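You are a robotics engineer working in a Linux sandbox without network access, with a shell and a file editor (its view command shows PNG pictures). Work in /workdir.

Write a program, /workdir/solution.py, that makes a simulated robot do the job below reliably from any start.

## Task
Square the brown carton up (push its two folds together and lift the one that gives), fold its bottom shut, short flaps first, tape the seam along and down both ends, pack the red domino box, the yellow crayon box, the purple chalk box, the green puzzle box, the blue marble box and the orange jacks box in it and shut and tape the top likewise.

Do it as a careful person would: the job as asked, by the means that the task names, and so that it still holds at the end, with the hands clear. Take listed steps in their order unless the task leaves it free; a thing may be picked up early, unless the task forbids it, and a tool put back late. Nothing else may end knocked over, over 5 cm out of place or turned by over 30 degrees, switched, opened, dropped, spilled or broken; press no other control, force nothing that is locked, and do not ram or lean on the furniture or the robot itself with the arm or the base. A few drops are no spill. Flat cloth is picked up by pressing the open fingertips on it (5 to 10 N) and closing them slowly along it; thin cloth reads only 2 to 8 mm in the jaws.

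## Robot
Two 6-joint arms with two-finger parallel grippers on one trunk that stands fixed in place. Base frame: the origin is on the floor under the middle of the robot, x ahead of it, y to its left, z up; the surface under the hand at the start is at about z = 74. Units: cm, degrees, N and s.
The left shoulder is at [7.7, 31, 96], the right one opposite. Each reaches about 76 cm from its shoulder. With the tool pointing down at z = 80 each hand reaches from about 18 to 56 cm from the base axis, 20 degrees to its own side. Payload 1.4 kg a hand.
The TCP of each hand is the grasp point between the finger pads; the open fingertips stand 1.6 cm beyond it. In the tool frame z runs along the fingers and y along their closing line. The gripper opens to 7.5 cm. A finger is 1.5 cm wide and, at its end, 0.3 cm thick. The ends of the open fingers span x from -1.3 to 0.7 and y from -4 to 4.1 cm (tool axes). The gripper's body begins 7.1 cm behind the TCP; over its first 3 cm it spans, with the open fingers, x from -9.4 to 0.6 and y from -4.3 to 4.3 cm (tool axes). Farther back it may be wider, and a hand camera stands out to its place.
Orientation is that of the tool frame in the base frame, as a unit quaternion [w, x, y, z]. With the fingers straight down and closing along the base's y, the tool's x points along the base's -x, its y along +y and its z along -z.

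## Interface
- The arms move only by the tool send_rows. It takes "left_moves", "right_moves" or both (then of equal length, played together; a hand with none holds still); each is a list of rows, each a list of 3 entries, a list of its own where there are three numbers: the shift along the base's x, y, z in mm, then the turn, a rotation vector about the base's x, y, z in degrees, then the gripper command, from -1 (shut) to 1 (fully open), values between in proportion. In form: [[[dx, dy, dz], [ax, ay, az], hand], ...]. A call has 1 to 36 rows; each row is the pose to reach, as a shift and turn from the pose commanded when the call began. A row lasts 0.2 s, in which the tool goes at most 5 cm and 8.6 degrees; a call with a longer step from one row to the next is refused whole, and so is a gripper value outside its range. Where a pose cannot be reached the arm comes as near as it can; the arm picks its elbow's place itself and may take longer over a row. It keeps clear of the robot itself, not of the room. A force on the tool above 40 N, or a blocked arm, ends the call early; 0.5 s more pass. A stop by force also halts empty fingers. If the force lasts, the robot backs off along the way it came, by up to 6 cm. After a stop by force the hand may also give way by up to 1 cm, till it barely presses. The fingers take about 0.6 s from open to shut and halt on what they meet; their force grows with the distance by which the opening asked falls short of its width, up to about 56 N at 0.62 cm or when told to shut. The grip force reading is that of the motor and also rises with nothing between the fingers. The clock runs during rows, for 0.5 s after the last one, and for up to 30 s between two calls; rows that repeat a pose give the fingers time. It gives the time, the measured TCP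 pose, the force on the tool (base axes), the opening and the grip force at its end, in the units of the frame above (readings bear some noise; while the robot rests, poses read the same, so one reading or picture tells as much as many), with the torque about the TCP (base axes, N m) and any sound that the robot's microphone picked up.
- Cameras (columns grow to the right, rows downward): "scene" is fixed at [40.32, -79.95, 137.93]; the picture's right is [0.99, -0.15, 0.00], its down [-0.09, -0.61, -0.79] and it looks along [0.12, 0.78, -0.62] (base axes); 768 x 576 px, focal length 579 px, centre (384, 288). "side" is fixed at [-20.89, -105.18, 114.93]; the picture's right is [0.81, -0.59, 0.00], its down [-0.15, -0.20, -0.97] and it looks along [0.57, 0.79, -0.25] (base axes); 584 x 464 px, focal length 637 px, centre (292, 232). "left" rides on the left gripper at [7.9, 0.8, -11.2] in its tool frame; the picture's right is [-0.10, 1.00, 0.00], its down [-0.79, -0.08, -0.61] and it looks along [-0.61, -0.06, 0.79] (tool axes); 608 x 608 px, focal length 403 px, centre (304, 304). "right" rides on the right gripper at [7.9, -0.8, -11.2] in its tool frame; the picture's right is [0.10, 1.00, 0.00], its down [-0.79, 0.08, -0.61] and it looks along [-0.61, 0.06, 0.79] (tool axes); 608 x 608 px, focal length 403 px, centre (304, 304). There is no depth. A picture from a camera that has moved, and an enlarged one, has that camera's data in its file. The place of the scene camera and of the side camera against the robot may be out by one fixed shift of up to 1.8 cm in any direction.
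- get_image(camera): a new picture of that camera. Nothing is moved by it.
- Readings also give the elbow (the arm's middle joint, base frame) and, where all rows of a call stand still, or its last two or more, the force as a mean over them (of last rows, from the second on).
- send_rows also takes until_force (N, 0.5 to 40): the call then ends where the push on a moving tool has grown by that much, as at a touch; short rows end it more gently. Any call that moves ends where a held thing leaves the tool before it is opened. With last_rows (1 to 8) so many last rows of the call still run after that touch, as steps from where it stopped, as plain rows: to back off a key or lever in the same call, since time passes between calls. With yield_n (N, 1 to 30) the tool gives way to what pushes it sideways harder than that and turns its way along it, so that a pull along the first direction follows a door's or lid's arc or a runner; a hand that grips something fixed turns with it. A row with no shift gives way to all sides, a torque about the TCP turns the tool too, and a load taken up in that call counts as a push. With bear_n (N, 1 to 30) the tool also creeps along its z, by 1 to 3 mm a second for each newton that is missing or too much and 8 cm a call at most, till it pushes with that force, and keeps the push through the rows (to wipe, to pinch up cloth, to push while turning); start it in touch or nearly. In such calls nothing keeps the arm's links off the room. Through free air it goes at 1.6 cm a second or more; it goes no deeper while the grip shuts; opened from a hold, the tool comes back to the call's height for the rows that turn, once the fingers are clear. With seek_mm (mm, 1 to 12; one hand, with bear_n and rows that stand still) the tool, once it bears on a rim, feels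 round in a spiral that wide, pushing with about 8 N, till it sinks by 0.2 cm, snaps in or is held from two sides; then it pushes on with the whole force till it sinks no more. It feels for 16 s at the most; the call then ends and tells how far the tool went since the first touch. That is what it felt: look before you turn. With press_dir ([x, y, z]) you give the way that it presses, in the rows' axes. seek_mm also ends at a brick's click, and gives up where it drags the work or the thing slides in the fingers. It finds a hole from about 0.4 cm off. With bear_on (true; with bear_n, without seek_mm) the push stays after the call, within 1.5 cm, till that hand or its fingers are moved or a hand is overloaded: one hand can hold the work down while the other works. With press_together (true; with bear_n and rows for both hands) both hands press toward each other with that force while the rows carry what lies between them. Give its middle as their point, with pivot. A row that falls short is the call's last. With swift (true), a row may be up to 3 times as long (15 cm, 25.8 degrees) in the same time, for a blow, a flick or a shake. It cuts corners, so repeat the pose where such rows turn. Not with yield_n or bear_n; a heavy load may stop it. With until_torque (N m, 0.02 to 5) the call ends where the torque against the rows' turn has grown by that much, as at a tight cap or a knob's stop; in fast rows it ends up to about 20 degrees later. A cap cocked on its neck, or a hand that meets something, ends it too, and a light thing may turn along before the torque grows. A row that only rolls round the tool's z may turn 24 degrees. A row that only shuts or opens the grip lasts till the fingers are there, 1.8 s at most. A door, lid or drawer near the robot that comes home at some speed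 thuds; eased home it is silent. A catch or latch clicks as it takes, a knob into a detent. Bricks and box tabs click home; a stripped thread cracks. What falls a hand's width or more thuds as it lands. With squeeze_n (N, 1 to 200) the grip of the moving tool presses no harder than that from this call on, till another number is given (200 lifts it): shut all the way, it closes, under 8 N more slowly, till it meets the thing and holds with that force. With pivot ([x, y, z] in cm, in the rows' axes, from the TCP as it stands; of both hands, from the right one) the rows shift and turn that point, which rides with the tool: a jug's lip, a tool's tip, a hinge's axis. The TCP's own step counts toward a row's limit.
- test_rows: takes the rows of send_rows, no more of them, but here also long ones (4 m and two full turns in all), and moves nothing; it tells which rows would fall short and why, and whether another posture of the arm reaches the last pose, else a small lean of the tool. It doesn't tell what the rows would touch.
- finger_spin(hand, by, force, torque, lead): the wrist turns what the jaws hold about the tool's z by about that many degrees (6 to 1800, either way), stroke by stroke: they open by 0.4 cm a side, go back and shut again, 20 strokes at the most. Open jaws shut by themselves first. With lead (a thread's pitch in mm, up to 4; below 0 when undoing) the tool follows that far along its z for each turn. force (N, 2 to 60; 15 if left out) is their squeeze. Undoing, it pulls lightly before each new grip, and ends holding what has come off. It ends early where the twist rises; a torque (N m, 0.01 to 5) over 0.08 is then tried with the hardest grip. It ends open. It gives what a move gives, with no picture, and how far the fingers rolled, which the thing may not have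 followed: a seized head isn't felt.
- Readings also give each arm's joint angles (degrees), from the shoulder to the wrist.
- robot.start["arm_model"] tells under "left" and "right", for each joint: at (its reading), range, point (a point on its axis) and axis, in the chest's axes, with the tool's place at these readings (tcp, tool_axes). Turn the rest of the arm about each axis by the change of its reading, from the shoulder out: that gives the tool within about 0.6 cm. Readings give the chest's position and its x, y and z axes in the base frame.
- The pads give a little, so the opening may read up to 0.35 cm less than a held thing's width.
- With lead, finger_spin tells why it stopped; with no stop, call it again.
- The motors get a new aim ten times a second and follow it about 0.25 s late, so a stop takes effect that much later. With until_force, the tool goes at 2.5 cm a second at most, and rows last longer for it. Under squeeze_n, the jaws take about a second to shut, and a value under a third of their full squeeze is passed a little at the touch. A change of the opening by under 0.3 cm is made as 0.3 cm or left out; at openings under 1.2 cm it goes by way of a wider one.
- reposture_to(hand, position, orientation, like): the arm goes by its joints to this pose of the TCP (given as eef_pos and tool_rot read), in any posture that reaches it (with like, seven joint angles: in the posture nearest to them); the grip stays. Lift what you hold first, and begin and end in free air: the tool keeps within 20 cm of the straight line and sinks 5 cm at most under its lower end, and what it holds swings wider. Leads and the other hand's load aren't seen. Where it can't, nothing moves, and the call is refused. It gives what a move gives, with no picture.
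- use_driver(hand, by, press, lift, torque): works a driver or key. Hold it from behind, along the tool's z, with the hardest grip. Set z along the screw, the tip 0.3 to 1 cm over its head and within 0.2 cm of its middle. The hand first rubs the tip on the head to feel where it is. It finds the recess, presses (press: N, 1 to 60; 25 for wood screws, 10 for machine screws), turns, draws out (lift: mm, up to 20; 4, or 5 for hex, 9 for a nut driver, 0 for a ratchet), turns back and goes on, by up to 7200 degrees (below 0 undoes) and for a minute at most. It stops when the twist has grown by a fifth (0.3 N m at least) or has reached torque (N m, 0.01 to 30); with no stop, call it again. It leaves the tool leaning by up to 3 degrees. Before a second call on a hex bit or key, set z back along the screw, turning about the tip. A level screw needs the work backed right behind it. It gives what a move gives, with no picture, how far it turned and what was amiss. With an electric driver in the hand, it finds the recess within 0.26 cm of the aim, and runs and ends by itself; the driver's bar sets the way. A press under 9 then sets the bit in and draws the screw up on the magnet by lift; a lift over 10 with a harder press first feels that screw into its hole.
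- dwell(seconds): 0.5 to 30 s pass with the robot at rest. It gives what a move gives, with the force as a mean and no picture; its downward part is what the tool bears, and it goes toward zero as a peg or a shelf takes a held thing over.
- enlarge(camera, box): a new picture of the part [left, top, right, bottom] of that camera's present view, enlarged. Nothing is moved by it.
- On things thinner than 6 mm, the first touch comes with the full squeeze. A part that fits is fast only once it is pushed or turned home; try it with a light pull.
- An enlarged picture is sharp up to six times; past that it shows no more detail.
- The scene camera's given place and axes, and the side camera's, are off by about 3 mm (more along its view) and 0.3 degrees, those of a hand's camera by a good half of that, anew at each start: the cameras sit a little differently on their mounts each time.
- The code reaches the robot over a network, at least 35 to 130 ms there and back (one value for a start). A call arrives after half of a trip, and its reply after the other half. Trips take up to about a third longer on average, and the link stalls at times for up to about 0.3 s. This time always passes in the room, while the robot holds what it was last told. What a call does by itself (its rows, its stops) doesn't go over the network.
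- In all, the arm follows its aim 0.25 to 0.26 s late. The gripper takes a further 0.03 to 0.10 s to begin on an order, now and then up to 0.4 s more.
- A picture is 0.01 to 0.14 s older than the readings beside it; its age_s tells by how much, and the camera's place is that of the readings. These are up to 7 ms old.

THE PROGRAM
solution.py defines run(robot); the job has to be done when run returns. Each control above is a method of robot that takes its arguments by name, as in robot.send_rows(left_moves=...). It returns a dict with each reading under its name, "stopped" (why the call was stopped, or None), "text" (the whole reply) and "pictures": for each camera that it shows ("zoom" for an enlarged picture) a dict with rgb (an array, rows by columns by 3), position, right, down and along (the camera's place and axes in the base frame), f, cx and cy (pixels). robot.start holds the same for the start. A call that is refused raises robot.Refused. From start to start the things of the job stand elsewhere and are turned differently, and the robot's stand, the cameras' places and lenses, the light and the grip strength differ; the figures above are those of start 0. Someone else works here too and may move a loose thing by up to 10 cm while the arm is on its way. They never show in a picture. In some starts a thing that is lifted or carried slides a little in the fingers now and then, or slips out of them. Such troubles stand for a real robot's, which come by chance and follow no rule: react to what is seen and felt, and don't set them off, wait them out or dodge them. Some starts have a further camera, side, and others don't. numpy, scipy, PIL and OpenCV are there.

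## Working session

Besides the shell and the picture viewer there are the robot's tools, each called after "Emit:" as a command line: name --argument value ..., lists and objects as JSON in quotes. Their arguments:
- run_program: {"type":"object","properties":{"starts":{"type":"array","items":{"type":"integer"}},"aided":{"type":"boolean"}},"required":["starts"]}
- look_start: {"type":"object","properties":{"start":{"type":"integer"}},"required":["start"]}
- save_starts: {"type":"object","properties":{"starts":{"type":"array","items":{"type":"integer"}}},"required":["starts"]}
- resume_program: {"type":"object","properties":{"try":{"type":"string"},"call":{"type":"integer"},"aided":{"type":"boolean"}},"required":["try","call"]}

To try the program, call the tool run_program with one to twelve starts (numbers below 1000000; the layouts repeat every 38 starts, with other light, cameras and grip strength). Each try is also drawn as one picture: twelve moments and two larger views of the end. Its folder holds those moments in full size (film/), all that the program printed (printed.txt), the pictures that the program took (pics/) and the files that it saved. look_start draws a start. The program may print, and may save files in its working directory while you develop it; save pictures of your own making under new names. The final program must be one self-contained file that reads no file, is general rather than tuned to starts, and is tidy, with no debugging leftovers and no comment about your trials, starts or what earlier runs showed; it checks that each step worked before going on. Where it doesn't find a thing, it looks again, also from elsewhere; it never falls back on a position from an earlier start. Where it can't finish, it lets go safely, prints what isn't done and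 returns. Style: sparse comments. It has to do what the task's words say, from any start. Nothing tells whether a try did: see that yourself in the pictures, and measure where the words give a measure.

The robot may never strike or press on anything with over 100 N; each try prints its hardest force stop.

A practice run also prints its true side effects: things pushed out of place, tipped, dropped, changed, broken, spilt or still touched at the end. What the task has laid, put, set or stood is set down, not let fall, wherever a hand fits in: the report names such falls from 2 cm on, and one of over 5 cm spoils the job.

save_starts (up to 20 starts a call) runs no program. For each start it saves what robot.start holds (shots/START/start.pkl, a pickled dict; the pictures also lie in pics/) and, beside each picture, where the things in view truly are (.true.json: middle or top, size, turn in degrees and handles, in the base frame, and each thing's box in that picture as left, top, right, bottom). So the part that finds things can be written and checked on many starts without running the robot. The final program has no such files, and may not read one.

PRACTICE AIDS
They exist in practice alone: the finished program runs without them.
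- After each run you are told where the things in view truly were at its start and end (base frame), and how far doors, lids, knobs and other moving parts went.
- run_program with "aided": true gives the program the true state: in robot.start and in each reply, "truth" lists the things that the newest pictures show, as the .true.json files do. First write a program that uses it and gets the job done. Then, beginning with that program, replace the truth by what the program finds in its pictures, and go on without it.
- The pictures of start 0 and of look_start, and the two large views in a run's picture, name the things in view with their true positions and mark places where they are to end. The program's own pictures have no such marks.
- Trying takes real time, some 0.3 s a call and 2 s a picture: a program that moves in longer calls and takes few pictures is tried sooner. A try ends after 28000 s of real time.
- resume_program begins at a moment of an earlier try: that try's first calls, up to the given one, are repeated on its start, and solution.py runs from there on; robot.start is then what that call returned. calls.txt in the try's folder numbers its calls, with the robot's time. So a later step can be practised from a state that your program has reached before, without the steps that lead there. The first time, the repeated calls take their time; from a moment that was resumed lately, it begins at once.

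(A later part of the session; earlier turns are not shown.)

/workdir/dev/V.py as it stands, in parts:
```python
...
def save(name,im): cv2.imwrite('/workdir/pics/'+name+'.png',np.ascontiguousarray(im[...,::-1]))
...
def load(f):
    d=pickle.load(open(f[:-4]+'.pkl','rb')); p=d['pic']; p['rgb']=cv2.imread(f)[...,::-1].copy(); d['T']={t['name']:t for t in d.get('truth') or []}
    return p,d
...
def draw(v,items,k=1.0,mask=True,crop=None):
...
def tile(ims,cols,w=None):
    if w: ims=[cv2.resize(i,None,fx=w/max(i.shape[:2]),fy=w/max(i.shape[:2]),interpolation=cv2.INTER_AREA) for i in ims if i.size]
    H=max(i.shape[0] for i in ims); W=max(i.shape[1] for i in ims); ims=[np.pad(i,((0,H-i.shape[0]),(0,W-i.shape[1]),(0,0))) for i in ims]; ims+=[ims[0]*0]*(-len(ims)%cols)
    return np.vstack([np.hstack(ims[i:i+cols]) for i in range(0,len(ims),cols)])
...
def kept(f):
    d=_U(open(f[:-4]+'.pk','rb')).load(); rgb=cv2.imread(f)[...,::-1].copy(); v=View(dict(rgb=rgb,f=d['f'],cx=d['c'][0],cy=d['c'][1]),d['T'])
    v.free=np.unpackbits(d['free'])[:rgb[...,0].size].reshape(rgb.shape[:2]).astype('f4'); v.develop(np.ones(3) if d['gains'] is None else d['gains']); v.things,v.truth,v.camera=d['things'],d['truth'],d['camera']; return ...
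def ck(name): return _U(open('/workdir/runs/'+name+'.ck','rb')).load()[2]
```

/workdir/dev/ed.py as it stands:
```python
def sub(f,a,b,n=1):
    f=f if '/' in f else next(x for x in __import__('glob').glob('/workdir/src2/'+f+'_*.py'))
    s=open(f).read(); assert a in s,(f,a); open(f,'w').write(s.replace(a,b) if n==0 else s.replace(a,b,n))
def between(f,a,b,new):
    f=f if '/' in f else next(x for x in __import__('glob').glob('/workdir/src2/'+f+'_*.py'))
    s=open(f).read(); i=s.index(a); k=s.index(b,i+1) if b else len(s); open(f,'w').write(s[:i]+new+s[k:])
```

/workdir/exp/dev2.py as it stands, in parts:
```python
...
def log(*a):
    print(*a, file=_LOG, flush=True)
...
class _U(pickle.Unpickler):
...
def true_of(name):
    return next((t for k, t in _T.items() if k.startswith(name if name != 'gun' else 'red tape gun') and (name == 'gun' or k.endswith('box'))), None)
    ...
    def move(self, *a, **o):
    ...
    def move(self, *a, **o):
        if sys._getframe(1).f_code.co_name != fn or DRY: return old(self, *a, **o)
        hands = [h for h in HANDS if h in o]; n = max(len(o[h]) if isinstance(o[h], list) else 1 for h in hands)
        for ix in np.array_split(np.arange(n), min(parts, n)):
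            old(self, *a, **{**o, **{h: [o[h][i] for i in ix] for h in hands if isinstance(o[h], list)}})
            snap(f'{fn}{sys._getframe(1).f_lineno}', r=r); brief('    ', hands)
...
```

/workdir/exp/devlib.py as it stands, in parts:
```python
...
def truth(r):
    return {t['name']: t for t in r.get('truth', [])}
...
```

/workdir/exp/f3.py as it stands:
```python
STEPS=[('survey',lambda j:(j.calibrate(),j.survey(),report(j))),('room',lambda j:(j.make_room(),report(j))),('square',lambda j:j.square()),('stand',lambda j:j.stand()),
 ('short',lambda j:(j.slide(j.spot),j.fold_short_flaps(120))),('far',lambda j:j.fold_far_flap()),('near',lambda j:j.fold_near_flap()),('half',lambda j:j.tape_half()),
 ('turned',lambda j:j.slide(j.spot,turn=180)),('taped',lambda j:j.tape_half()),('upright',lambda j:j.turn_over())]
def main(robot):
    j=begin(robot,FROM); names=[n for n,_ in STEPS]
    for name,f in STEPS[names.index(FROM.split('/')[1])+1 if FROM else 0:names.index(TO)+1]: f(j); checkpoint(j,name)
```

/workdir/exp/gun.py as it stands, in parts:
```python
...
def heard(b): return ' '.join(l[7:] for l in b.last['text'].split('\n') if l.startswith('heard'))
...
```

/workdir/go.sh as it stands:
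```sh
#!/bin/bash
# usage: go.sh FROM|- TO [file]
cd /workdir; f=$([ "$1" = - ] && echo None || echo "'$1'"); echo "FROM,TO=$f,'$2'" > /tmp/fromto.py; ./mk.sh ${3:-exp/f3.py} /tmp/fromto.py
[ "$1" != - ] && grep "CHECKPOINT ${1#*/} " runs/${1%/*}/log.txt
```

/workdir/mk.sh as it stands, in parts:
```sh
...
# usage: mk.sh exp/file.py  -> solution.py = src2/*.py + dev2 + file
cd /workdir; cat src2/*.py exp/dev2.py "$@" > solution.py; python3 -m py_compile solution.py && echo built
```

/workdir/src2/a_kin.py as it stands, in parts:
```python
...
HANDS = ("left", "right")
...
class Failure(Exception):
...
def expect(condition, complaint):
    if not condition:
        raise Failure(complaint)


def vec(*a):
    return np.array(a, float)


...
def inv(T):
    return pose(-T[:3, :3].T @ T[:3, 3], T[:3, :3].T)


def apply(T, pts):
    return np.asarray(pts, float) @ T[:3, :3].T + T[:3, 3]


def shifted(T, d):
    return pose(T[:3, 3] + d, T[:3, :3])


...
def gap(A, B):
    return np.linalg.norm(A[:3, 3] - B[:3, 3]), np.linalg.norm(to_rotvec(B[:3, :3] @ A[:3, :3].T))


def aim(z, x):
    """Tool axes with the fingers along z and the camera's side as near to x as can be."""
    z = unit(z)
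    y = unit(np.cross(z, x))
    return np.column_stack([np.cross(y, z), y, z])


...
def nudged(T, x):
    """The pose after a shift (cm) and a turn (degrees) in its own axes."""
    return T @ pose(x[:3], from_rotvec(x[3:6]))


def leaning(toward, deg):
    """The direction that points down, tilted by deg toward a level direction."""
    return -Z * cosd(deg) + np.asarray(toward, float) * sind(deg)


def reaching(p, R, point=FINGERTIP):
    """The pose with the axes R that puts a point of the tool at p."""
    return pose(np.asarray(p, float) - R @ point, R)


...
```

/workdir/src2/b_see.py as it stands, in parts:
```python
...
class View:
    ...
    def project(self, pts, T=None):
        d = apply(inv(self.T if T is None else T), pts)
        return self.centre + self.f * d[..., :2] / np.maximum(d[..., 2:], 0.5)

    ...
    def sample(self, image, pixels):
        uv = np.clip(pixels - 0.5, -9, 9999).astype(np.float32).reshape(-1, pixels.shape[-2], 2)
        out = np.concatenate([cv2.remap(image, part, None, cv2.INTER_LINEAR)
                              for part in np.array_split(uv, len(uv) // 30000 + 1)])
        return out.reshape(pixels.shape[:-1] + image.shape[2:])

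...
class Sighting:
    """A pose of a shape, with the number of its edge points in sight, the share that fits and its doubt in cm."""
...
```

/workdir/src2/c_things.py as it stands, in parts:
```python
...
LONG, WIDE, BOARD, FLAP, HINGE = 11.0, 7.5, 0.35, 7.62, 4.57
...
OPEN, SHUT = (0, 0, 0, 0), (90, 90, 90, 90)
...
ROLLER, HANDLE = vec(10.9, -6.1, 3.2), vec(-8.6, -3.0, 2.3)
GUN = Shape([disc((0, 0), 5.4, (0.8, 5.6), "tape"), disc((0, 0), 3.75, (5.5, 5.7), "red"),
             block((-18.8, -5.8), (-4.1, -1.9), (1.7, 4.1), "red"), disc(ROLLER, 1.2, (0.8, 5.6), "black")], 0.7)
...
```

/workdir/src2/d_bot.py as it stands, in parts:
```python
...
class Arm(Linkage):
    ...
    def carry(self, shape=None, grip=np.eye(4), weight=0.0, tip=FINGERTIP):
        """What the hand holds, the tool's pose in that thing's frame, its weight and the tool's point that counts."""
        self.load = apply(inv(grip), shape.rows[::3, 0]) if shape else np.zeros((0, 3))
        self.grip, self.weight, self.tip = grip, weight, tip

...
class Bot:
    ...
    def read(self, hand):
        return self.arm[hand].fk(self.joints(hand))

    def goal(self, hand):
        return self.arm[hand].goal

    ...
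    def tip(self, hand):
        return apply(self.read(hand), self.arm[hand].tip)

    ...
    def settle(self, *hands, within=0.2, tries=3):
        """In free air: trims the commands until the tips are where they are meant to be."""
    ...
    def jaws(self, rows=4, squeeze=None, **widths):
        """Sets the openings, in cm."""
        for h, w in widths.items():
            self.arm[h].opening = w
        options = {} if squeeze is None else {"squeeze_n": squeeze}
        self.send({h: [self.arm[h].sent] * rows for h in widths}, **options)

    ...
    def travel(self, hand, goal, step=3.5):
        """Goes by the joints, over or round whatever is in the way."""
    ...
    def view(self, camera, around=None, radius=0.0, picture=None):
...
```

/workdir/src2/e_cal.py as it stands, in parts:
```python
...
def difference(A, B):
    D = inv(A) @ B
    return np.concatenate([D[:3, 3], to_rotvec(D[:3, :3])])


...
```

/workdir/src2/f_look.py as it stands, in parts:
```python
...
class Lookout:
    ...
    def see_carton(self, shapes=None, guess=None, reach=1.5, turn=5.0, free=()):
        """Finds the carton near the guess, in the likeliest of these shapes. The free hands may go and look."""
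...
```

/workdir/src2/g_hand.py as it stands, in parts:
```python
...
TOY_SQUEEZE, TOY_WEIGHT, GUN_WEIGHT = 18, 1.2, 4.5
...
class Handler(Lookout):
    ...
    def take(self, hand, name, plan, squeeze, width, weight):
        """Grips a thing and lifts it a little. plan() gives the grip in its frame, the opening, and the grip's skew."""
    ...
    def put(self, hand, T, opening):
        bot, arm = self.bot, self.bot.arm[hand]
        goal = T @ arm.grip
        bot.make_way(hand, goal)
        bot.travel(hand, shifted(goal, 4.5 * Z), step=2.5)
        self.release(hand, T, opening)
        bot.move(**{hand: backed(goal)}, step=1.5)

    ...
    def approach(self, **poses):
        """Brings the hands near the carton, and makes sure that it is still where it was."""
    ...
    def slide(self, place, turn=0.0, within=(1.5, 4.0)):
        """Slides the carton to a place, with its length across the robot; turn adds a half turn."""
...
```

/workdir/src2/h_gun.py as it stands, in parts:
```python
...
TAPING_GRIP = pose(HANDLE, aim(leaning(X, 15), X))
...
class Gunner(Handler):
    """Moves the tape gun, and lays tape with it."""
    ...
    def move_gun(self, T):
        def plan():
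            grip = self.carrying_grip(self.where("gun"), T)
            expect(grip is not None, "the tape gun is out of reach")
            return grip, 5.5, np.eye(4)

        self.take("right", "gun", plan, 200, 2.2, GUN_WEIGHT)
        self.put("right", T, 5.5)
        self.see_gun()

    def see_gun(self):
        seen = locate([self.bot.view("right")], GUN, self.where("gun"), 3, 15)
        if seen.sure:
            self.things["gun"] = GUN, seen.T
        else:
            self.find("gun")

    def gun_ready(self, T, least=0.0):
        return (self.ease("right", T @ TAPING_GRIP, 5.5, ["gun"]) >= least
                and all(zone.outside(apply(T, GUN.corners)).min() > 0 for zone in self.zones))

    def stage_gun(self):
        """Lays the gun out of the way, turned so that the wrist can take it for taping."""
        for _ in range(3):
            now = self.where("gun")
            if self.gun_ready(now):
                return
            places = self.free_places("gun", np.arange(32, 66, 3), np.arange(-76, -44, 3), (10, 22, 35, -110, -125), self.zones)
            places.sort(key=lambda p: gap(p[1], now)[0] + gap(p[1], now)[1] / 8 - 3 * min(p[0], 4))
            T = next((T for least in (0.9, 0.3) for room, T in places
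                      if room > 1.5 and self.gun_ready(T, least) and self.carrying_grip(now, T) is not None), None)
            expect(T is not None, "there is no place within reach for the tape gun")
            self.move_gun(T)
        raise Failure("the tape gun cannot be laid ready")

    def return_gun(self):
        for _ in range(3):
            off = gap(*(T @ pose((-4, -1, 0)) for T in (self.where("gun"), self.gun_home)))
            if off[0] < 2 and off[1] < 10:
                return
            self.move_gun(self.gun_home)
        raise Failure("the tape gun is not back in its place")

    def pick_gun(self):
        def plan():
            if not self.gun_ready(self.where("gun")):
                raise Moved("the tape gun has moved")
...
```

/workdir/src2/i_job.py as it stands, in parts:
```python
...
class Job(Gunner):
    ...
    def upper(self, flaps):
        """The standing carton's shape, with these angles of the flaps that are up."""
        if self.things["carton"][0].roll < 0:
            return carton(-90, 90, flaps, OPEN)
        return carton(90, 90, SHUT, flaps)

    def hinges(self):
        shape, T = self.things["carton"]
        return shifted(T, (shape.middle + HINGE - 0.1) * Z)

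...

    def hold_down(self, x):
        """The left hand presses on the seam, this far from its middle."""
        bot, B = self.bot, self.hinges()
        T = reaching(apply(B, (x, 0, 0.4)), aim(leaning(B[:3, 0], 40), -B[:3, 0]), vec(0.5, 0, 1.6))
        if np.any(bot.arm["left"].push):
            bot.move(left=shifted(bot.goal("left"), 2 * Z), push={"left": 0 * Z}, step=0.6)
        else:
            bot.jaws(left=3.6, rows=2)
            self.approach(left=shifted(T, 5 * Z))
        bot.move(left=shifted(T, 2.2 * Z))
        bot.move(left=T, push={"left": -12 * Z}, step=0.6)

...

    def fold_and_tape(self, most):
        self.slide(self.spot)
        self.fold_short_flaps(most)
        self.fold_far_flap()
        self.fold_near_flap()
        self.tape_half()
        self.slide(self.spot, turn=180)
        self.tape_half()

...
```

View /workdir/pics/a.png

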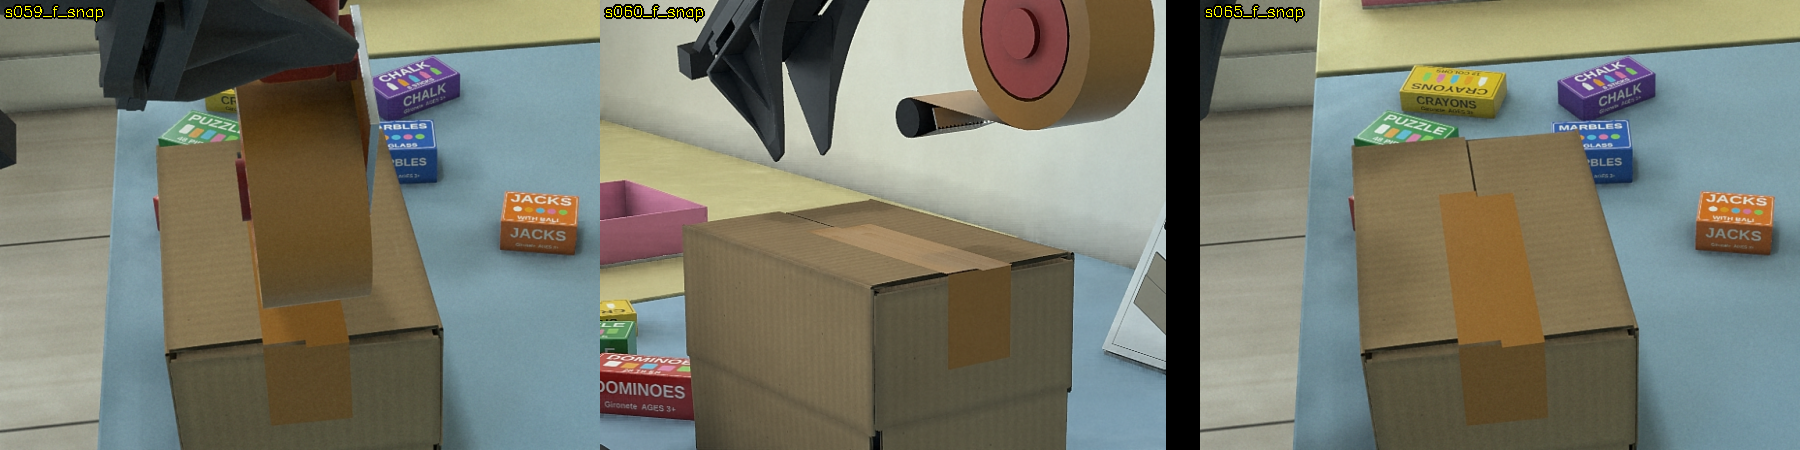

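```bash
cd /workdir; cat src2/b_see.py
```

```text
# ---------------------------------------------------------------- models and pictures

# hue and its half range in degrees, least and most saturation
COLOURS = {"card": (37, 10, 0.25, 0.57), "table": (201, 14, 0.12, 0.38), "red": (1, 11, 0.38, 1.1),
           "yellow": (51, 9, 0.54, 1.1), "purple": (264, 24, 0.3, 1.1), "green": (133, 28, 0.3, 1.1),
           "blue": (217, 12, 0.45, 1.1), "orange": (24, 8, 0.47, 1.1), "tape": (33, 8, 0.52, 1.1),
           "white": (0, 999, -1, 0.13)}
SHADED_CARD = (53, 16, 0.14, 0.4, 0.48)
CELLS = np.stack(np.meshgrid(np.arange(10, 95, 0.5), np.arange(-95, 75, 0.5), [TABLE], indexing="ij"), -1)[:, :, 0]


class Prism:
    """An upright convex prism in the frame T."""

    def __init__(self, outline, low, high, colour, T=np.eye(4)):
        flat, n = np.asarray(outline, float), len(outline)
        side = np.roll(flat, -1, 0) - flat
        normals = np.vstack([np.column_stack([side[:, 1], -side[:, 0], np.zeros(n)]), -Z, Z])
        self.normals = normals / np.linalg.norm(normals, axis=1, keepdims=True) @ T[:3, :3].T
        self.corners = apply(T, np.vstack([np.column_stack([flat, np.full(n, z)]) for z in (low, high)]))
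        self.limits = (self.corners @ self.normals.T).max(0)
        self.colour = colour
        self.edges = [e for i in range(n) for e in
                      ((i, (i + 1) % n, i, n), (n + i, n + (i + 1) % n, i, n + 1), (i, n + i, i, (i - 1) % n))]

    def outside(self, pts):
        return (pts @ self.normals.T - self.limits).max(-1)

    def hides(self, pts, eye):
        room, rate = self.limits - 0.02 - pts @ self.normals.T, (eye - pts) @ self.normals.T
        t = room / np.where(np.abs(rate) < 1e-9, 1e-9, rate)
        return np.where(rate < 0, t, 0).max(1, initial=0) < np.where(rate >= 0, t, 1).min(1, initial=1)


def block(xs, ys, zs, colour, T=np.eye(4)):
    (a, b), (c, d) = sorted(xs), sorted(ys)
    return Prism([(a, c), (b, c), (b, d), (a, d)], *sorted(zs), colour, T)


def disc(centre, radius, zs, colour):
    return Prism([(centre[0] + radius * cosd(a), centre[1] + radius * sind(a)) for a in range(0, 360, 15)],
                 *zs, colour)


class Shape:
    """A thing made of prisms, with points strewn along its edges."""

    def __init__(self, parts, spacing):
        self.parts, rows, colours = parts, [], []
        for part in parts:
            for i, j, f, g in part.edges:
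                a, b = part.corners[i], part.corners[j]
                n = int(np.linalg.norm(b - a) / spacing + 0.5)
                rows += [(a + (b - a) * (k + 0.5) / n, unit(b - a), part.normals[f], part.normals[g])
                         for k in range(n)]
                colours += [part.colour] * n
        rows = np.array(rows)
        p, n1, n2 = rows[:, 0], rows[:, 2], rows[:, 3]
        buried = [np.min([part.outside(p + 0.07 * d) for part in parts], 0) < 0 for d in (n1 - n2, n2 - n1)]
        keep = ~(buried[0] | buried[1])
        self.rows, self.colours = rows[keep], np.array(colours)[keep]
        self.corners = np.vstack([part.corners for part in parts])

    def hides(self, pts, eye):
        return np.any([part.hides(pts, eye) for part in self.parts], 0)

    def seen_from(self, eye):
        """The edge points in sight, the way across each edge, whether it is on the outline, and its colour."""
        p, along, n1, n2 = self.rows.transpose(1, 0, 2)
        a, b = ((eye - p) * n1).sum(1) > 0, ((eye - p) * n2).sum(1) > 0
        across = np.cross(along, eye - p)
        across /= np.linalg.norm(across, axis=1, keepdims=True) + 1e-9
        across *= np.sign((across * (n1 + n2)).sum(1))[:, None]
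        keep = np.where((n1 * n2).sum(1) > 0.9, a ^ b, a | b)
        keep[keep] = ~self.hides(p[keep], eye)
        p, along, across = p[keep], along[keep], across[keep]
        return p, along, across, ~self.hides(p + 0.12 * across, eye), self.colours[keep]

    def clearance(self, pts):
        return np.min([part.outside(pts) for part in self.parts], 0)


class View:
    """A picture, the pose of its camera, and which of its pixels show nothing of the robot."""

    def __init__(self, picture, T):
        self.T, self.f, self.centre = T, picture["f"], vec(picture["cx"], picture["cy"])
        self.rgb = cv2.GaussianBlur(np.asarray(picture["rgb"], np.float32) / 255, (0, 0), 0.7)
        self.free = np.ones(self.rgb.shape[:2], np.float32)

    def cast(self):
        """The gains that give the table its own colour."""
        pixels = self.project(CELLS[30:120:3, 70:250:3])
        rgb = self.sample(self.rgb, pixels)[self.sample(self.free, pixels) > 0.99] + 0.01
        tint = np.log(rgb / rgb[:, 1:2])[(rgb[:, 2] > rgb[:, 0]) & (rgb[:, 1] > np.maximum(rgb[:, 0], 0.25))]
        if len(tint) < 100:
            return None
        middle = np.median(tint, 0)
        for radius in (0.15, 0.08, 0.05):
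            off = np.linalg.norm(tint - middle, axis=1)
            middle = tint[off <= max(radius, np.percentile(off, 20))].mean(0)
        return np.exp(vec(-0.2, 0, 0.08) - middle)

    def develop(self, gains):
        self.rgb = np.clip(self.rgb * np.asarray(gains, np.float32), 0, 1)
        self.lab, self.hsv = (cv2.cvtColor(self.rgb, code) for code in (cv2.COLOR_RGB2Lab, cv2.COLOR_RGB2HSV))
        self.maps = {}

    def project(self, pts, T=None):
        d = apply(inv(self.T if T is None else T), pts)
        return self.centre + self.f * d[..., :2] / np.maximum(d[..., 2:], 0.5)

    def on_level(self, pixels, z):
        d = (np.asarray(pixels, float) - self.centre) / self.f
        d = np.concatenate([d, np.ones(d.shape[:-1] + (1,))], -1) @ self.T[:3, :3].T
        return self.T[:3, 3] + d * (z - self.T[2, 3]) / np.minimum(d[..., 2:], -1e-3)

    def cover(self, pts, radius):
        """Marks what a convex body hides: the hull of balls about these points."""
        pts = pts[apply(inv(self.T), pts)[:, 2] > 1.0]
        if len(pts):
            ring = radius * np.array([(cosd(a), sind(a), 0) for a in range(0, 360, 45)]) @ self.T[:3, :3].T
            pixels = self.project(pts[:, None] + ring).reshape(-1, 2)
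            cv2.fillConvexPoly(self.free, cv2.convexHull(np.clip(pixels, -2e4, 2e4).astype(np.int32)), 0)

    def likeness(self, colour):
        if colour not in self.maps:
            h, s, v = cv2.split(self.hsv)

            def within(hue, spread, low, high, brightest=2.0):
                return np.minimum.reduce([(spread - np.abs(wrap(h - hue))) / 5, (s - low) / 0.08, (high - s) / 0.08,
                                          (v - 0.08) / 0.06, (brightest - v) / 0.08])

            like = (0.22 - v) / 0.08 if colour == "black" else within(*COLOURS[colour])
            if colour == "card":
                like = np.maximum(like, within(*SHADED_CARD))
            self.maps[colour] = np.clip(like + 0.5, 0, 1).astype(np.float32)
        return self.maps[colour]

    def sample(self, image, pixels):
        uv = np.clip(pixels - 0.5, -9, 9999).astype(np.float32).reshape(-1, pixels.shape[-2], 2)
        out = np.concatenate([cv2.remap(image, part, None, cv2.INTER_LINEAR)
                              for part in np.array_split(uv, len(uv) // 30000 + 1)])
        return out.reshape(pixels.shape[:-1] + image.shape[2:])

    def agreement(self, shape, T, shifts, blur):
        """For each shift of the shape: how well its edges, taken that coarsely, match, and what share shows."""
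        p, _, across, outline, colours = shape.seen_from(apply(inv(T), self.T[:3, 3]))
        inner, outer = (self.project(apply(T, p + s * blur * across) + shifts[:, None]) for s in (-1, 1))
        free = self.sample(self.free, inner) * self.sample(self.free, outer)
        step = ((self.sample(self.lab, inner) - self.sample(self.lab, outer)) ** 2).sum(-1)
        score = 0.6 * (step / (step + 50) - 0.5)
        for colour in set(colours[outline]):
            k, like = outline & (colours == colour), self.likeness(colour)
            within = self.sample(like, inner[:, k])
            score[:, k] += within * (1 - self.sample(like, outer[:, k])) + 0.5 * within - 0.6
        return (score * free).sum(1) / len(p), free.mean(1)

    def edges(self, shape, T, reach):
        """Pairs the shape's edge points with the picture's edges, up to reach (cm) away from them."""
        p, along, across, outline, colours = shape.seen_from(apply(inv(T), self.T[:3, 3]))
        at = self.project(apply(T, p))
        way = self.project(apply(T, p + 0.1 * along)) - at
        way /= np.linalg.norm(way, axis=1, keepdims=True) + 1e-9
        normal = way[:, ::-1] * (1, -1)
        normal *= np.sign(((self.project(apply(T, p + 0.1 * across)) - at) * normal).sum(1))[:, None]
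        span = np.maximum(2.0, reach * self.f / np.linalg.norm(apply(T, p) - self.T[:3, 3], axis=1))[:, None]
        half = int(min(span.max(), 40)) + 2
        t = np.arange(-half, half + 1.0)
        line = at[:, None] + t[:, None] * normal[:, None]
        profile = sum(self.sample(self.lab, line + k * way[:, None]) for k in (-2, 0, 2)) / 3
        slope = np.linalg.norm(np.gradient(profile, axis=1), axis=2)
        peak = (slope > np.roll(slope, 1, 1)) & (slope >= np.roll(slope, -1, 1)) & (np.abs(t) <= span)
        merit = np.where(peak, slope / (slope + 3) * np.exp(-1.5 * (t / span) ** 2), 0)
        for colour in set(colours[outline]):
            k = outline & (colours == colour)
            own = self.sample(self.likeness(colour), line[k]) * profile[k, :, 0]
            merit[k] *= np.where(np.roll(own, 2, 1) > np.roll(own, -2, 1) + 1, 1, 0.25)
        i, k = np.arange(len(p)), np.clip(merit.argmax(1), 1, 2 * half - 1)
        a, b, c = slope[i, k - 1], slope[i, k], slope[i, k + 1]
        found = at + (t[k] + np.clip((a - c) / (2 * (a - 2 * b + c) - 1e-9), -0.5, 0.5))[:, None] * normal
        clear = (self.sample(self.free, at) > 0.99) & (self.sample(self.free, found) > 0.99)
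        good = clear & (merit[i, k] > 0) & (b > 1.0)
        return p[good], found[good], normal[good], int(clear.sum())


def robust_fit(residuals, x, scale, prior=None):
    """Gauss-Newton steps that give little heed to far outliers."""
    for _ in range(4):
        r = residuals(x)
        J = np.column_stack([(residuals(x + d) - r) / 1e-3 for d in 1e-3 * np.eye(len(x))])
        w = 1 / (1 + (r / scale) ** 2) ** 2
        H, g = J.T @ (J * w[:, None]) + 1e-3 * np.eye(len(x)), J.T @ (w * r)
        if prior is not None:
            H, g = H + np.diag(prior ** -2.0), g + x * prior ** -2.0
        x = x - np.linalg.solve(H, g)
    return x, H


def slid(T, x):
    """The pose after a slide over the table: along x, along y, and a turn about its own origin."""
    return pose(T[:3, 3] + (x[0], x[1], 0), rot(Z, x[2]) @ T[:3, :3])


class Sighting:
    """A pose of a shape, with the number of its edge points in sight, the share that fits and its doubt in cm."""

    def __init__(self, views, shape, T, reaches=(0.8, 0.5, 0.3, 0.2), move=slid, doubt=(3.0, 3.0, 30.0)):
        x = np.zeros(len(doubt))
        for reach in reaches:
            pairs = [(v, *v.edges(shape, move(T, x), reach)) for v in views]
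            scales = [np.linalg.norm(v.T[:3, 3] - T[:3, 3]) / v.f for v in views]

            def misses(x):
                U = move(T, x)
                return np.concatenate([((v.project(apply(U, p)) - at) * n).sum(1) * scale
                                       for (v, p, at, n, _), scale in zip(pairs, scales)])

            x, H = robust_fit(misses, x, reach / 2, np.array(doubt) * 8)
        self.shape, self.T, self.count = shape, move(T, x), sum(pair[4] for pair in pairs)
        self.share = (np.abs(misses(x)) < 0.2).sum() / max(self.count, 1)
        self.doubt = 0.4 * np.sqrt(np.diag(np.linalg.inv(H))[:2].sum())
        scores = np.array([v.agreement(shape, self.T, np.zeros((1, 3)), 0.35) for v in views])[..., 0]
        self.score = scores[:, 0].sum() / max(scores[:, 1].sum(), 0.3)
        self.merit = self.score + self.share
        self.fair = self.count >= 40 and self.share > 0.45 and self.score > 0.2 and self.doubt < 0.3
        self.sure = self.fair and self.share > 0.55 and self.score > 0.25


def locate(views, shape, guess, reach, turn):
    """Looks for the shape on the table, up to reach (cm) and turn (degrees) from the guess."""
    radius = np.linalg.norm(shape.corners[:, :2], axis=1).max()
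    step, poses = float(np.clip(reach / 3, 0.5, min(2.0, radius / 4))), [guess]
    while True:
        pace = np.degrees(1.3 * step / radius)
        grid = step * np.arange(-int(reach / step + 0.5), int(reach / step + 0.5) + 1)
        shifts = np.array([(x, y, 0) for x in grid for y in grid])
        ranked = []
        for T in poses:
            for yaw in pace * np.arange(-int(turn / pace + 0.5), int(turn / pace + 0.5) + 1):
                U = slid(T, (0, 0, yaw))
                score = sum(v.agreement(shape, U, shifts, 0.8 * step)[0] for v in views)
                ranked.append((score.max(), shifted(U, shifts[score.argmax()])))
        ranked.sort(key=lambda r: -r[0])
        poses = []
        for score, T in ranked:
            apart = all(gap(T, U)[0] > 1.5 * step or gap(T, U)[1] > 2.5 * pace for U in poses)
            if apart and len(poses) < 3 and score >= ranked[0][0] - 0.3 * abs(ranked[0][0]):
                poses.append(T)
        if step <= 0.7:
            return max((Sighting(views, shape, T) for T in poses), key=lambda s: s.merit)
        step, reach, turn = step / 2, step, pace


def from_above(view, colour, height=0.0):
    """For each cell of a level over the table: whether the view shows it, and how much it is of the colour."""
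    pixels = view.project(CELLS + height * Z)
    free = view.sample(view.free, pixels)
    return free, free * view.sample(view.likeness(colour), pixels)


def spots(view, colour, height, size, count):
    """Where patches of a colour, about that many cm across, lie at a height over the table."""
    heat = ndimage.gaussian_filter(from_above(view, colour, height)[1], 0.7 * size)
    peaks = np.argwhere((heat == ndimage.maximum_filter(heat, int(2 * size))) & (heat > 0.15))
    return [CELLS[i, j] for i, j in sorted(peaks, key=lambda p: -heat[p[0], p[1]])[:count]]


class Tabletop:
    """The outline of the table, from the views that show its colour."""

    def __init__(self, views):
        seen, blue = np.sum([from_above(v, "table") for v in views], 0)
        solid = ndimage.binary_opening((blue > 0.7 * seen) & (seen > 0.9), iterations=3)
        labels, count = ndimage.label(solid)
        sizes = np.bincount(labels.ravel())
        keep = solid & (sizes[labels] > 0.15 * sizes[1:].max(initial=0))
        if not keep.any():
            raise Failure("the table is not to be seen")
        self.outline = Prism(cv2.convexHull(CELLS[keep][:, :2].astype(np.float32))[:, 0], -1e3, 1e3, "table")
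        self.bare = blue > 0.5 * seen

    def inset(self, pts):
        """How far inside the table's edge the outermost of the points lies."""
        return -self.outline.outside(np.asarray(pts, float)).max()
```

```bash
cd /workdir; ls runs/069_start0/*.png; cat > /tmp/a.py <<'E'
exec(open('/workdir/dev/V.py').read())
G=np.array([[-0.003, 0.039, -0.999, 46.866], [0.214, -0.976, -0.038, -38.837], [-0.977, -0.214, -0.005, 93.893], [0.0, 0.0, 0.0, 1.0]])
vs=[kept(f) for f in sorted(glob.glob('/workdir/runs/069_start0/s05[78]*.png'))]
v=kept('/workdir/runs/069_start0/'+[f for f in os.listdir('/workdir/runs/069_start0') if 'see_gun' in f and f.endswith('png')][0])
save('a',tile([draw(v,[(GUN,G)]) for v in vs]+[draw(v,[v.things['gun']])],3,640))
print(v.truth['red tape gun'],v.things['gun'][1])
E
python3 /tmp/a.py
```

```text
runs/069_start0/film.png
runs/069_start0/s057_feel_scene.png
runs/069_start0/s058_feel_right.png
runs/069_start0/s059_f_snap.png
runs/069_start0/s060_f_snap.png
runs/069_start0/s061_see_gun_right.png
runs/069_start0/s062_see_carton_scene.png
runs/069_start0/s063_see_carton_left.png
runs/069_start0/s064_see_carton_right.png
runs/069_start0/s065_f_snap.png
{'name': 'red tape gun', 'centre': [47.5, -58.2, 76.9], 'size': [30.7, 12.5, 5.8], 'yaw': 36.0, 'tilt': 0, 'foot_top_z': [74.0, 79.8], 'handles': [[41.0, -65.0, 76.9]], 'n': 345} [[  0.82  -0.57   0.    49.89]
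 [  0.57   0.82   0.   -55.41]
 [  0.     0.     1.    74.  ]
 [  0.     0.     0.     1.  ]]
```

View /workdir/pics/a.png

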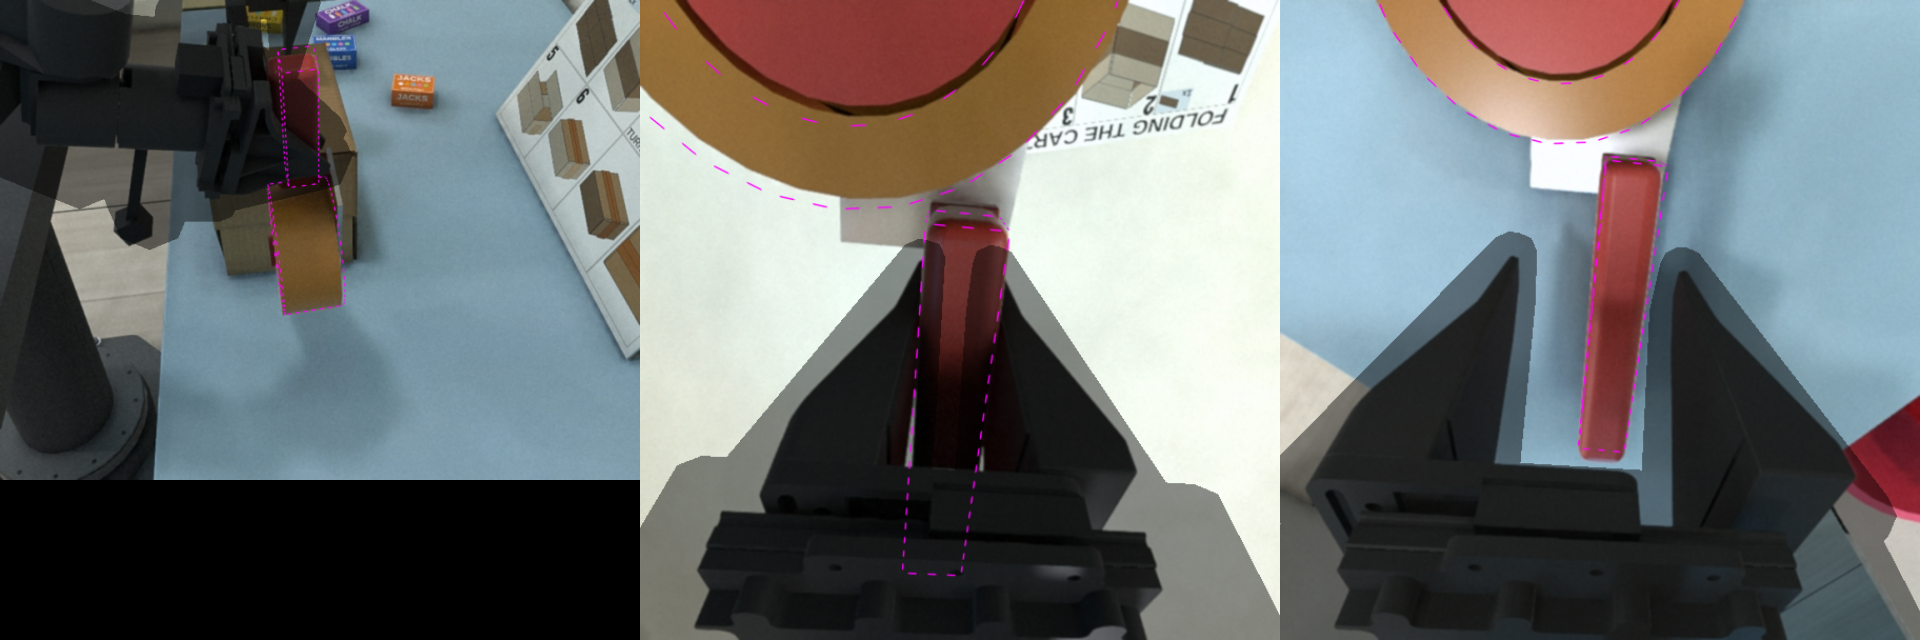

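```bash
cd /workdir; grep -n "def nudged" -A4 src2/a_kin.py; cat > /tmp/a.py <<'E'
exec(open('/workdir/dev/V.py').read())
G=np.array([[-0.003, 0.039, -0.999, 46.866], [0.214, -0.976, -0.038, -38.837], [-0.977, -0.214, -0.005, 93.893], [0.0, 0.0, 0.0, 1.0]])
l,_,r=np.linalg.svd(G[:3,:3]); G[:3,:3]=l@r
vs=[kept(f) for f in sorted(glob.glob('/workdir/runs/069_start0/s05[78]*.png'))]
tool=G@TAPING_GRIP
def slip(T,x): return nudged(tool,x)@inv(tool)@T
print('truth mid 43.6,-38.9,97.3 tilt 91')
for name,views in (('both',vs),('scene',vs[:1]),('hand',vs[1:])):
  for x0 in ([0]*6,[1,0,0,0,0,0],[0,0,.8,0,0,0],[0,0,0,0,6,0],[0,0,0,0,-6,0],[-1,0,-.5,0,-10,0]):
    t=time.time(); s=Sighting(views,GUN,slip(G,np.array(x0,float)),(1.2,.8,.5,.3,.2),slip,(.5,.15,.5,1.5,5,1.5))
    print(name,x0,'mid',apply(s.T,(-4,-.8,2.9)),'roller',apply(s.T,ROLLER),'tilt %.1f'%np.degrees(np.arccos(s.T[2,2])),s.count,round(s.share,2),round(s.score,2),difference(tool,G@inv(s.T)@tool).round(1),round(time.time()-t,2))
    if name=='both' and not any(x0): save('a',tile([draw(v,[(GUN,s.T)]) for v in vs],2,640))
E
python3 /tmp/a.py
```

```text
126:def nudged(T, x):
127-    """The pose after a shift (cm) and a turn (degrees) in its own axes."""
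128-    return T @ pose(x[:3], from_rotvec(x[3:6]))
129-
130-
truth mid 43.6,-38.9,97.3 tilt 91
both [0, 0, 0, 0, 0, 0] mid [ 43.9  -38.88  97.76] roller [ 43.58 -30.23  84.52] tilt 90.3 120 0.93 0.62 [-0.2  0.  -0.  -1.3  0.3 -1.6] 0.09
both [1, 0, 0, 0, 0, 0] mid [ 43.88 -38.87  97.75] roller [ 43.51 -30.22  84.52] tilt 90.2 110 0.93 0.54 [-0.2  0.  -0.  -1.1  0.2 -1.6] 0.04
both [0, 0, 0.8, 0, 0, 0] mid [ 43.89 -38.88  97.76] roller [ 43.54 -30.22  84.52] tilt 90.2 110 0.93 0.53 [-0.2  0.  -0.  -1.2  0.3 -1.6] 0.04
both [0, 0, 0, 0, 6, 0] mid [ 43.9  -38.88  97.76] roller [ 43.58 -30.23  84.52] tilt 90.3 120 0.93 0.62 [-0.2  0.  -0.  -1.3  0.3 -1.6] 0.04
both [0, 0, 0, 0, -6, 0] mid [ 43.89 -38.88  97.81] roller [ 43.83 -30.25  84.55] tilt 91.0 97 0.76 0.65 [-0.1  0.   0.1 -1.7  1.2 -1.6] 0.04
both [-1, 0, -0.5, 0, -10, 0] mid [ 43.91 -38.93  97.98] roller [ 44.99 -30.32  84.76] tilt 94.9 104 0.71 0.73 [ 0.   0.   0.4 -2.4  5.3 -1.7] 0.04
scene [0, 0, 0, 0, 0, 0] mid [ 43.89 -38.85  97.61] roller [ 43.56 -30.26  84.33] tilt 90.3 84 1.0 0.32 [-0.3  0.  -0.1 -1.3  0.3 -1.4] 0.02
scene [1, 0, 0, 0, 0, 0] mid [ 43.89 -38.7   97.4 ] roller [ 43.54 -30.1   84.13] tilt 90.2 83 1.0 0.32 [-0.6 -0.1 -0.1 -1.2  0.3 -1.4] 0.02
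scene [0, 0, 0.8, 0, 0, 0] mid [ 43.9  -38.83  97.58] roller [ 43.56 -30.24  84.31] tilt 90.2 83 1.0 0.32 [-0.4 -0.  -0.1 -1.3  0.3 -1.3] 0.02
scene [0, 0, 0, 0, 6, 0] mid [ 43.89 -38.84  97.6 ] roller [ 43.56 -30.25  84.33] tilt 90.2 84 1.0 0.32 [-0.3  0.  -0.1 -1.3  0.3 -1.4] 0.02
scene [0, 0, 0, 0, -6, 0] mid [ 43.87 -38.97  97.88] roller [ 43.52 -30.62  84.45] tilt 90.2 69 0.99 0.31 [-0.1 -0.   0.  -1.4  0.2 -0.3] 0.02
scene [-1, 0, -0.5, 0, -10, 0] mid [ 43.77 -39.14  98.87] roller [ 43.8  -30.6   85.55] tilt 91.8 50 0.56 0.64 [ 0.9 -0.   0.5 -1.   1.8 -1. ] 0.02
hand [0, 0, 0, 0, 0, 0] mid [ 43.83 -38.89  97.95] roller [ 44.44 -30.11  84.81] tilt 94.5 37 0.76 0.92 [-0.   0.   0.5  0.   4.4 -1.8] 0.02
hand [1, 0, 0, 0, 0, 0] mid [ 43.47 -38.82  97.65] roller [ 42.84 -30.12  84.46] tilt 89.9 37 0.95 0.7 [-0.4 -0.   0.3  0.2 -0.3 -1.5] 0.02
hand [0, 0, 0.8, 0, 0, 0] mid [ 43.98 -38.84  97.71] roller [ 42.97 -30.18  84.51] tilt 88.4 37 0.84 0.76 [-0.2 -0.  -0.3  0.1 -1.9 -1.4] 0.02
hand [0, 0, 0, 0, 6, 0] mid [ 43.85 -38.89  97.92] roller [ 44.24 -30.1   84.78] tilt 93.7 37 0.7 0.91 [-0.   0.   0.4  0.2  3.6 -1.8] 0.02
hand [0, 0, 0, 0, -6, 0] mid [ 43.81 -38.81  98.04] roller [ 44.91 -30.29  84.77] tilt 96.4 57 0.75 1.08 [-0.  -0.2  0.6 -0.   6.3 -0.6] 0.02
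hand [-1, 0, -0.5, 0, -10, 0] mid [ 43.81 -38.92  98.05] roller [ 45.1  -30.15  84.95] tilt 96.8 57 0.86 1.15 [ 0.1  0.   0.7 -0.3  6.9 -1.7] 0.02
```

```bash
cd /workdir; python3 - <<'E'
exec(open('dev/ed.py').read())
between('h','        self.take("right", "gun", plan, 200, 2.2, GUN_WEIGHT)\n        self.feel_grip',None,'''        self.take("right", "gun", plan, 200, 2.2, GUN_WEIGHT)
        self.sit_gun(self.bot.arm["right"].grip)

    def sit_gun(self, grip):
        self.bot.arm["right"].carry(GUN, grip, GUN_WEIGHT, apply(inv(grip), ROLLER))

    def see_gun_held(self):
        """Sees how the gun, held upright, sits between the pads."""
        bot, arm = self.bot, self.bot.arm["right"]
        views = [bot.view("right")]
        tool = bot.read("right")
        guess = tool @ inv(arm.grip)
        views.append(bot.view("scene", guess[:3, 3], 20))

        def slip(T, x):
            return nudged(tool, x) @ inv(tool) @ T

        def fit(x, z, turn):
            start = slip(guess, vec(x, 0, z, 0, turn, 0))
            return Sighting(views, GUN, start, (1.2, 0.8, 0.5, 0.3, 0.2), slip, (0.5, 0.15, 0.5, 1.5, 5, 1.5))

        seen = max((fit(*x) for x in product((0, -1.2, 1.2), (0, -0.8, 0.8), (0, -7, 7, -16, 16))),
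                   key=lambda s: s.share + 0.1 * s.score + min(s.count, 80) / 200)
        expect(seen.share > 0.55 and seen.count > 40, "the tape gun is not to be seen in the hand")
        self.sit_gun(inv(seen.T) @ tool)

    def strip(self, B, force, midway):
        """Rolls tape up the right end wall and along the seam to past its middle. B lies amid the upper hinges."""
        bot, arm, u = self.bot, self.bot.arm["right"], B[:3, 0]
        wall, top, aside = LONG + BOARD + 0.9, 1.3, 0.0

        def roller_at(x, z, tilt):
            down, axle = leaning(-u, tilt), np.cross(u, Z)
            R = np.column_stack([down, np.cross(axle, down), axle])
            return reaching(apply(B, (x, aside, z)), R, ROLLER) @ arm.grip

        def go(x, z, tilt=12, push=(0, 0), step=0.6, rows=2, steer=0.6):
            nonlocal aside
            pushes = {"right": push[0] * u + push[1] * Z, "left": bot.arm["left"].push[2] * Z - 0.6 * push[0] * u}
            bot.move(right=roller_at(x, z, tilt), push=pushes, step=step, turn=4, rows=rows)
            at = apply(inv(B), bot.tip("right"))
            aside = np.clip(aside - steer * at[1], -2, 2)
            return at

        bot.travel("right", roller_at(wall + 6, -5, 12), step=2.5)
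        self.see_gun_held()
        go(wall + 2.5, -6.2, steer=0)
        bot.settle("right")
        bot.heard = ""
        at = go(wall, -6.2, push=(-1, 0))
        at = go(at[0], -6.4, push=(-3, 0))
        for z in (-6.4, -4.4, -2.5, -0.8):
            at = go(np.clip(at[0], wall - 2, wall + 2), z, push=(-force, 1))
        edge = at[0]
        if "rip" in bot.heard and abs(edge - wall) < 2:
            go(edge - 0.2, top - 0.9, push=(-4, 0))
            go(edge - 0.8, top + 0.4, push=(-1, 0))
            go(edge - 2, top + 0.4)
            at = go(edge - 2, top, push=(-1, -force - 1), rows=4)
            for x, tilt in ((8.5, 15), (6.5, 15), (4.5, 15), (2, 22), (0, 25), (-2, 25)):
                expect(at[2] > -1.5, "the roller is not on the carton")
                if x == 2:
                    midway()
                at = go(x, np.clip(at[2], top - 1, top + 1), tilt, push=(-1.5, -force - 2))
            go(at[0], at[2], 30, steer=0, rows=4)
            go(at[0], at[2] + 4, 35, steer=0, step=1)
        else:
            go(edge, at[2], steer=0)
            go(edge + 2.5, 3, steer=0, step=1)
        go(8, 10, 30, step=2, steer=0)
        go(19, 7, 20, step=2, steer=0)
        self.see_gun_held()

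    def tape_seen(self, B, view):
        """How far tape runs unbroken from the right edge of the top: down the end wall, and along the seam."""
        steps, runs = np.arange(0.8, 2 * LONG, 0.5), []
        for start, way, count in (((LONG + BOARD, 0, 0), -Z, 14), ((LONG + BOARD, 0, 0.3), -X, 43)):
            line = apply(B, start + steps[:count, None, None] * way + np.outer((-4.5, -1.2, 1.2, 4.5), Y))
            pixels = view.project(line)
            tint = np.log(view.sample(view.rgb, pixels) + 0.01) @ (1, 0, -1)
            taped = tint[:, 1:3].min(1) - tint[:, ::3].mean(1) > 0.2
            taped &= view.sample(view.free, pixels).min(1) > 0.5
            runs.append(steps[np.append(taped, False).argmin()] - 0.5 if not taped.all() else steps[count - 1])
        return runs
''')
between('i','    def hold_down','    def fold_and_tape','''    def hold_down(self):
        """The left hand presses on the seam near its left end."""
        bot, B = self.bot, self.hinges()
        T = reaching(apply(B, (-8.3, 0, 0.4)), aim(leaning(B[:3, 0], 40), -B[:3, 0]), vec(0.5, 0, 1.6))
        if not np.any(bot.arm["left"].push):
            bot.jaws(left=3.6, rows=2)
            self.approach(left=shifted(T, 5 * Z))
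        elif gap(bot.goal("left"), T)[0] > 2.5:
            bot.move(left=shifted(bot.goal("left"), 2 * Z), push={"left": 0 * Z}, step=0.6)
        else:
            return
        bot.move(left=shifted(T, 2.2 * Z))
        bot.move(left=T, push={"left": -18 * Z}, step=0.6)

    def tape_half(self, length):
        """Tapes the right end, and sees that the tape then reaches this far along the seam."""
        bot = self.bot
        for force in (5, 6, 7):
            self.pick_gun()
            if not np.any(bot.arm["left"].push):
                self.hold_down()
            self.strip(self.hinges(), force, self.hold_down)
            self.put("right", self.gun_rest, 5.5)
            self.see_gun()
            if length > 15:
                bot.move(left=shifted(bot.goal("left"), 4 * Z), push={"left": 0 * Z}, step=1)
            views = self.see_carton([self.upper(SHUT)], reach=2, free=[h for h in HANDS if not np.any(bot.arm[h].push)])
            down, along = self.tape_seen(self.hinges(), views[0])
            if down > 4 and along > length:
                bot.move(left=shifted(bot.goal("left"), 4 * Z), push={"left": 0 * Z}, step=1)
                return
        raise Failure("the tape does not stick")

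''')
sub('i','''        self.tape_half()
        self.slide(self.spot, turn=180)
        self.tape_half()''','''        self.tape_half(12)
        self.slide(self.spot, turn=180)
        self.tape_half(20.5)''')
sub('/workdir/exp/f3.py',"('half',lambda j:j.tape_half())","('half',lambda j:j.tape_half(12))")
sub('/workdir/exp/f3.py',"('taped',lambda j:j.tape_half())","('taped',lambda j:j.tape_half(20.5))")
open('exp/dev2.py','a').write('''
_tape_seen = Gunner.tape_seen
def _tseen(self, B, view):
    r = [6, 22] if DRY else _tape_seen(self, B, view); log('  tape', np.round(r, 1), 'rips', self.bot.heard.count('rip'), 'snap' in self.bot.heard); return r
Gunner.tape_seen = _tseen
_held = Gunner.see_gun_held
def _hseen(self):
    if DRY: return
    a = self.bot.arm['right']; g = a.grip; _held(self); G = self.bot.read('right') @ inv(a.grip); t = true_of('gun')
    log('  held', difference(g, a.grip).round(1), 'mid', apply(G, (-4, -.8, 2.9)).round(1), 'tilt %.0f' % np.degrees(np.arccos(G[2, 2])), t and (t['centre'], t['tilt']))
Gunner.see_gun_held = _hseen
''')
E
grep -n "feel_grip" -r src2 dev exp/dev2.py; cat > /tmp/a.py <<'E'
exec(open('/workdir/dev/V.py').read())
v=kept('/workdir/runs/069_start0/s062_see_carton_scene.png'); j=ck('069_start0/half'); B=j.hinges()
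print(j.tape_seen(B,v))
steps=np.arange(0.8,22,.5)
for start, way, count in (((LONG + BOARD, 0, 0), -Z, 14), ((LONG + BOARD, 0, 0.3), -X, 43)):
    line = apply(B, start + steps[:count, None, None] * way + np.outer((-4.5, -1.2, 1.2, 4.5), Y)); tint = np.log(v.sample(v.rgb, v.project(line)) + 0.01) @ (1, 0, -1); print(tint.T)
P=np.array([pickle.load(open(f'/workdir/shots/{s}/start.pkl','rb'))['pictures']['scene']['position'] for s in range(38)]); print(P.min(0),P.max(0))
E
python3 /tmp/a.py; ./go.sh 069_start0/half upright
```

```text
[np.float64(5.3), np.float64(14.8)]
[[0.36 0.34 0.36 0.37 0.37 0.35 0.35 0.33 0.35 0.34 0.35 0.33 0.33 0.32]
 [0.77 0.78 0.77 0.75 0.75 0.81 0.78 0.76 0.78 0.8  0.34 0.32 0.34 0.33]
 [0.79 0.75 0.84 0.8  0.76 0.78 0.79 0.77 0.78 0.76 0.38 0.33 0.32 0.3 ]
 [0.33 0.36 0.33 0.37 0.33 0.35 0.34 0.33 0.34 0.33 0.32 0.34 0.34 0.33]]
[[0.41 0.41 0.48 0.5  0.49 0.48 0.5  0.49 0.49 0.5  0.48 0.49 0.49 0.49 0.48 0.49 0.48 0.48 0.47 0.49 0.49 0.49 0.48 0.5  0.48 0.49 0.52 0.49 0.51 0.49 0.48 0.48 0.49 0.5  0.53 0.52 0.5  0.5  0.49
  0.51 0.51 0.51 0.5 ]
 [1.1  1.21 1.19 1.17 1.19 1.17 1.15 1.13 1.14 1.16 1.17 1.14 1.13 1.1  1.11 1.12 1.09 1.12 1.04 1.06 1.05 1.05 1.07 1.05 1.03 1.   1.01 1.   0.97 0.98 0.65 0.5  0.5  0.5  0.49 0.52 0.51 0.52 0.56
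  0.49 0.52 0.51 0.53]
 [1.19 1.18 1.22 1.19 1.22 1.19 1.18 1.27 1.22 1.19 1.2  1.22 1.19 1.2  1.22 1.18 1.2  1.14 1.15 1.14 1.14 1.13 1.12 1.12 1.09 1.06 1.07 1.07 1.01 0.53 0.51 0.51 0.51 0.5  0.51 0.5  0.49 0.51 0.49
  0.51 0.5  0.52 0.32]
 [0.46 0.48 0.47 0.49 0.49 0.48 0.48 0.48 0.48 0.52 0.48 0.5  0.5  0.5  0.5  0.51 0.5  0.51 0.51 0.51 0.49 0.51 0.51 0.51 0.51 0.5  0.49 0.49 0.49 0.5  0.51 0.48 0.52 0.51 0.53 0.53 0.5  0.5  0.5
  0.51 0.49 0.53 0.13]]
[ -12.83 -140.2   131.18] [ 77.32 103.77 221.11]
built
CHECKPOINT half call 352 t 533.6 real 99
```

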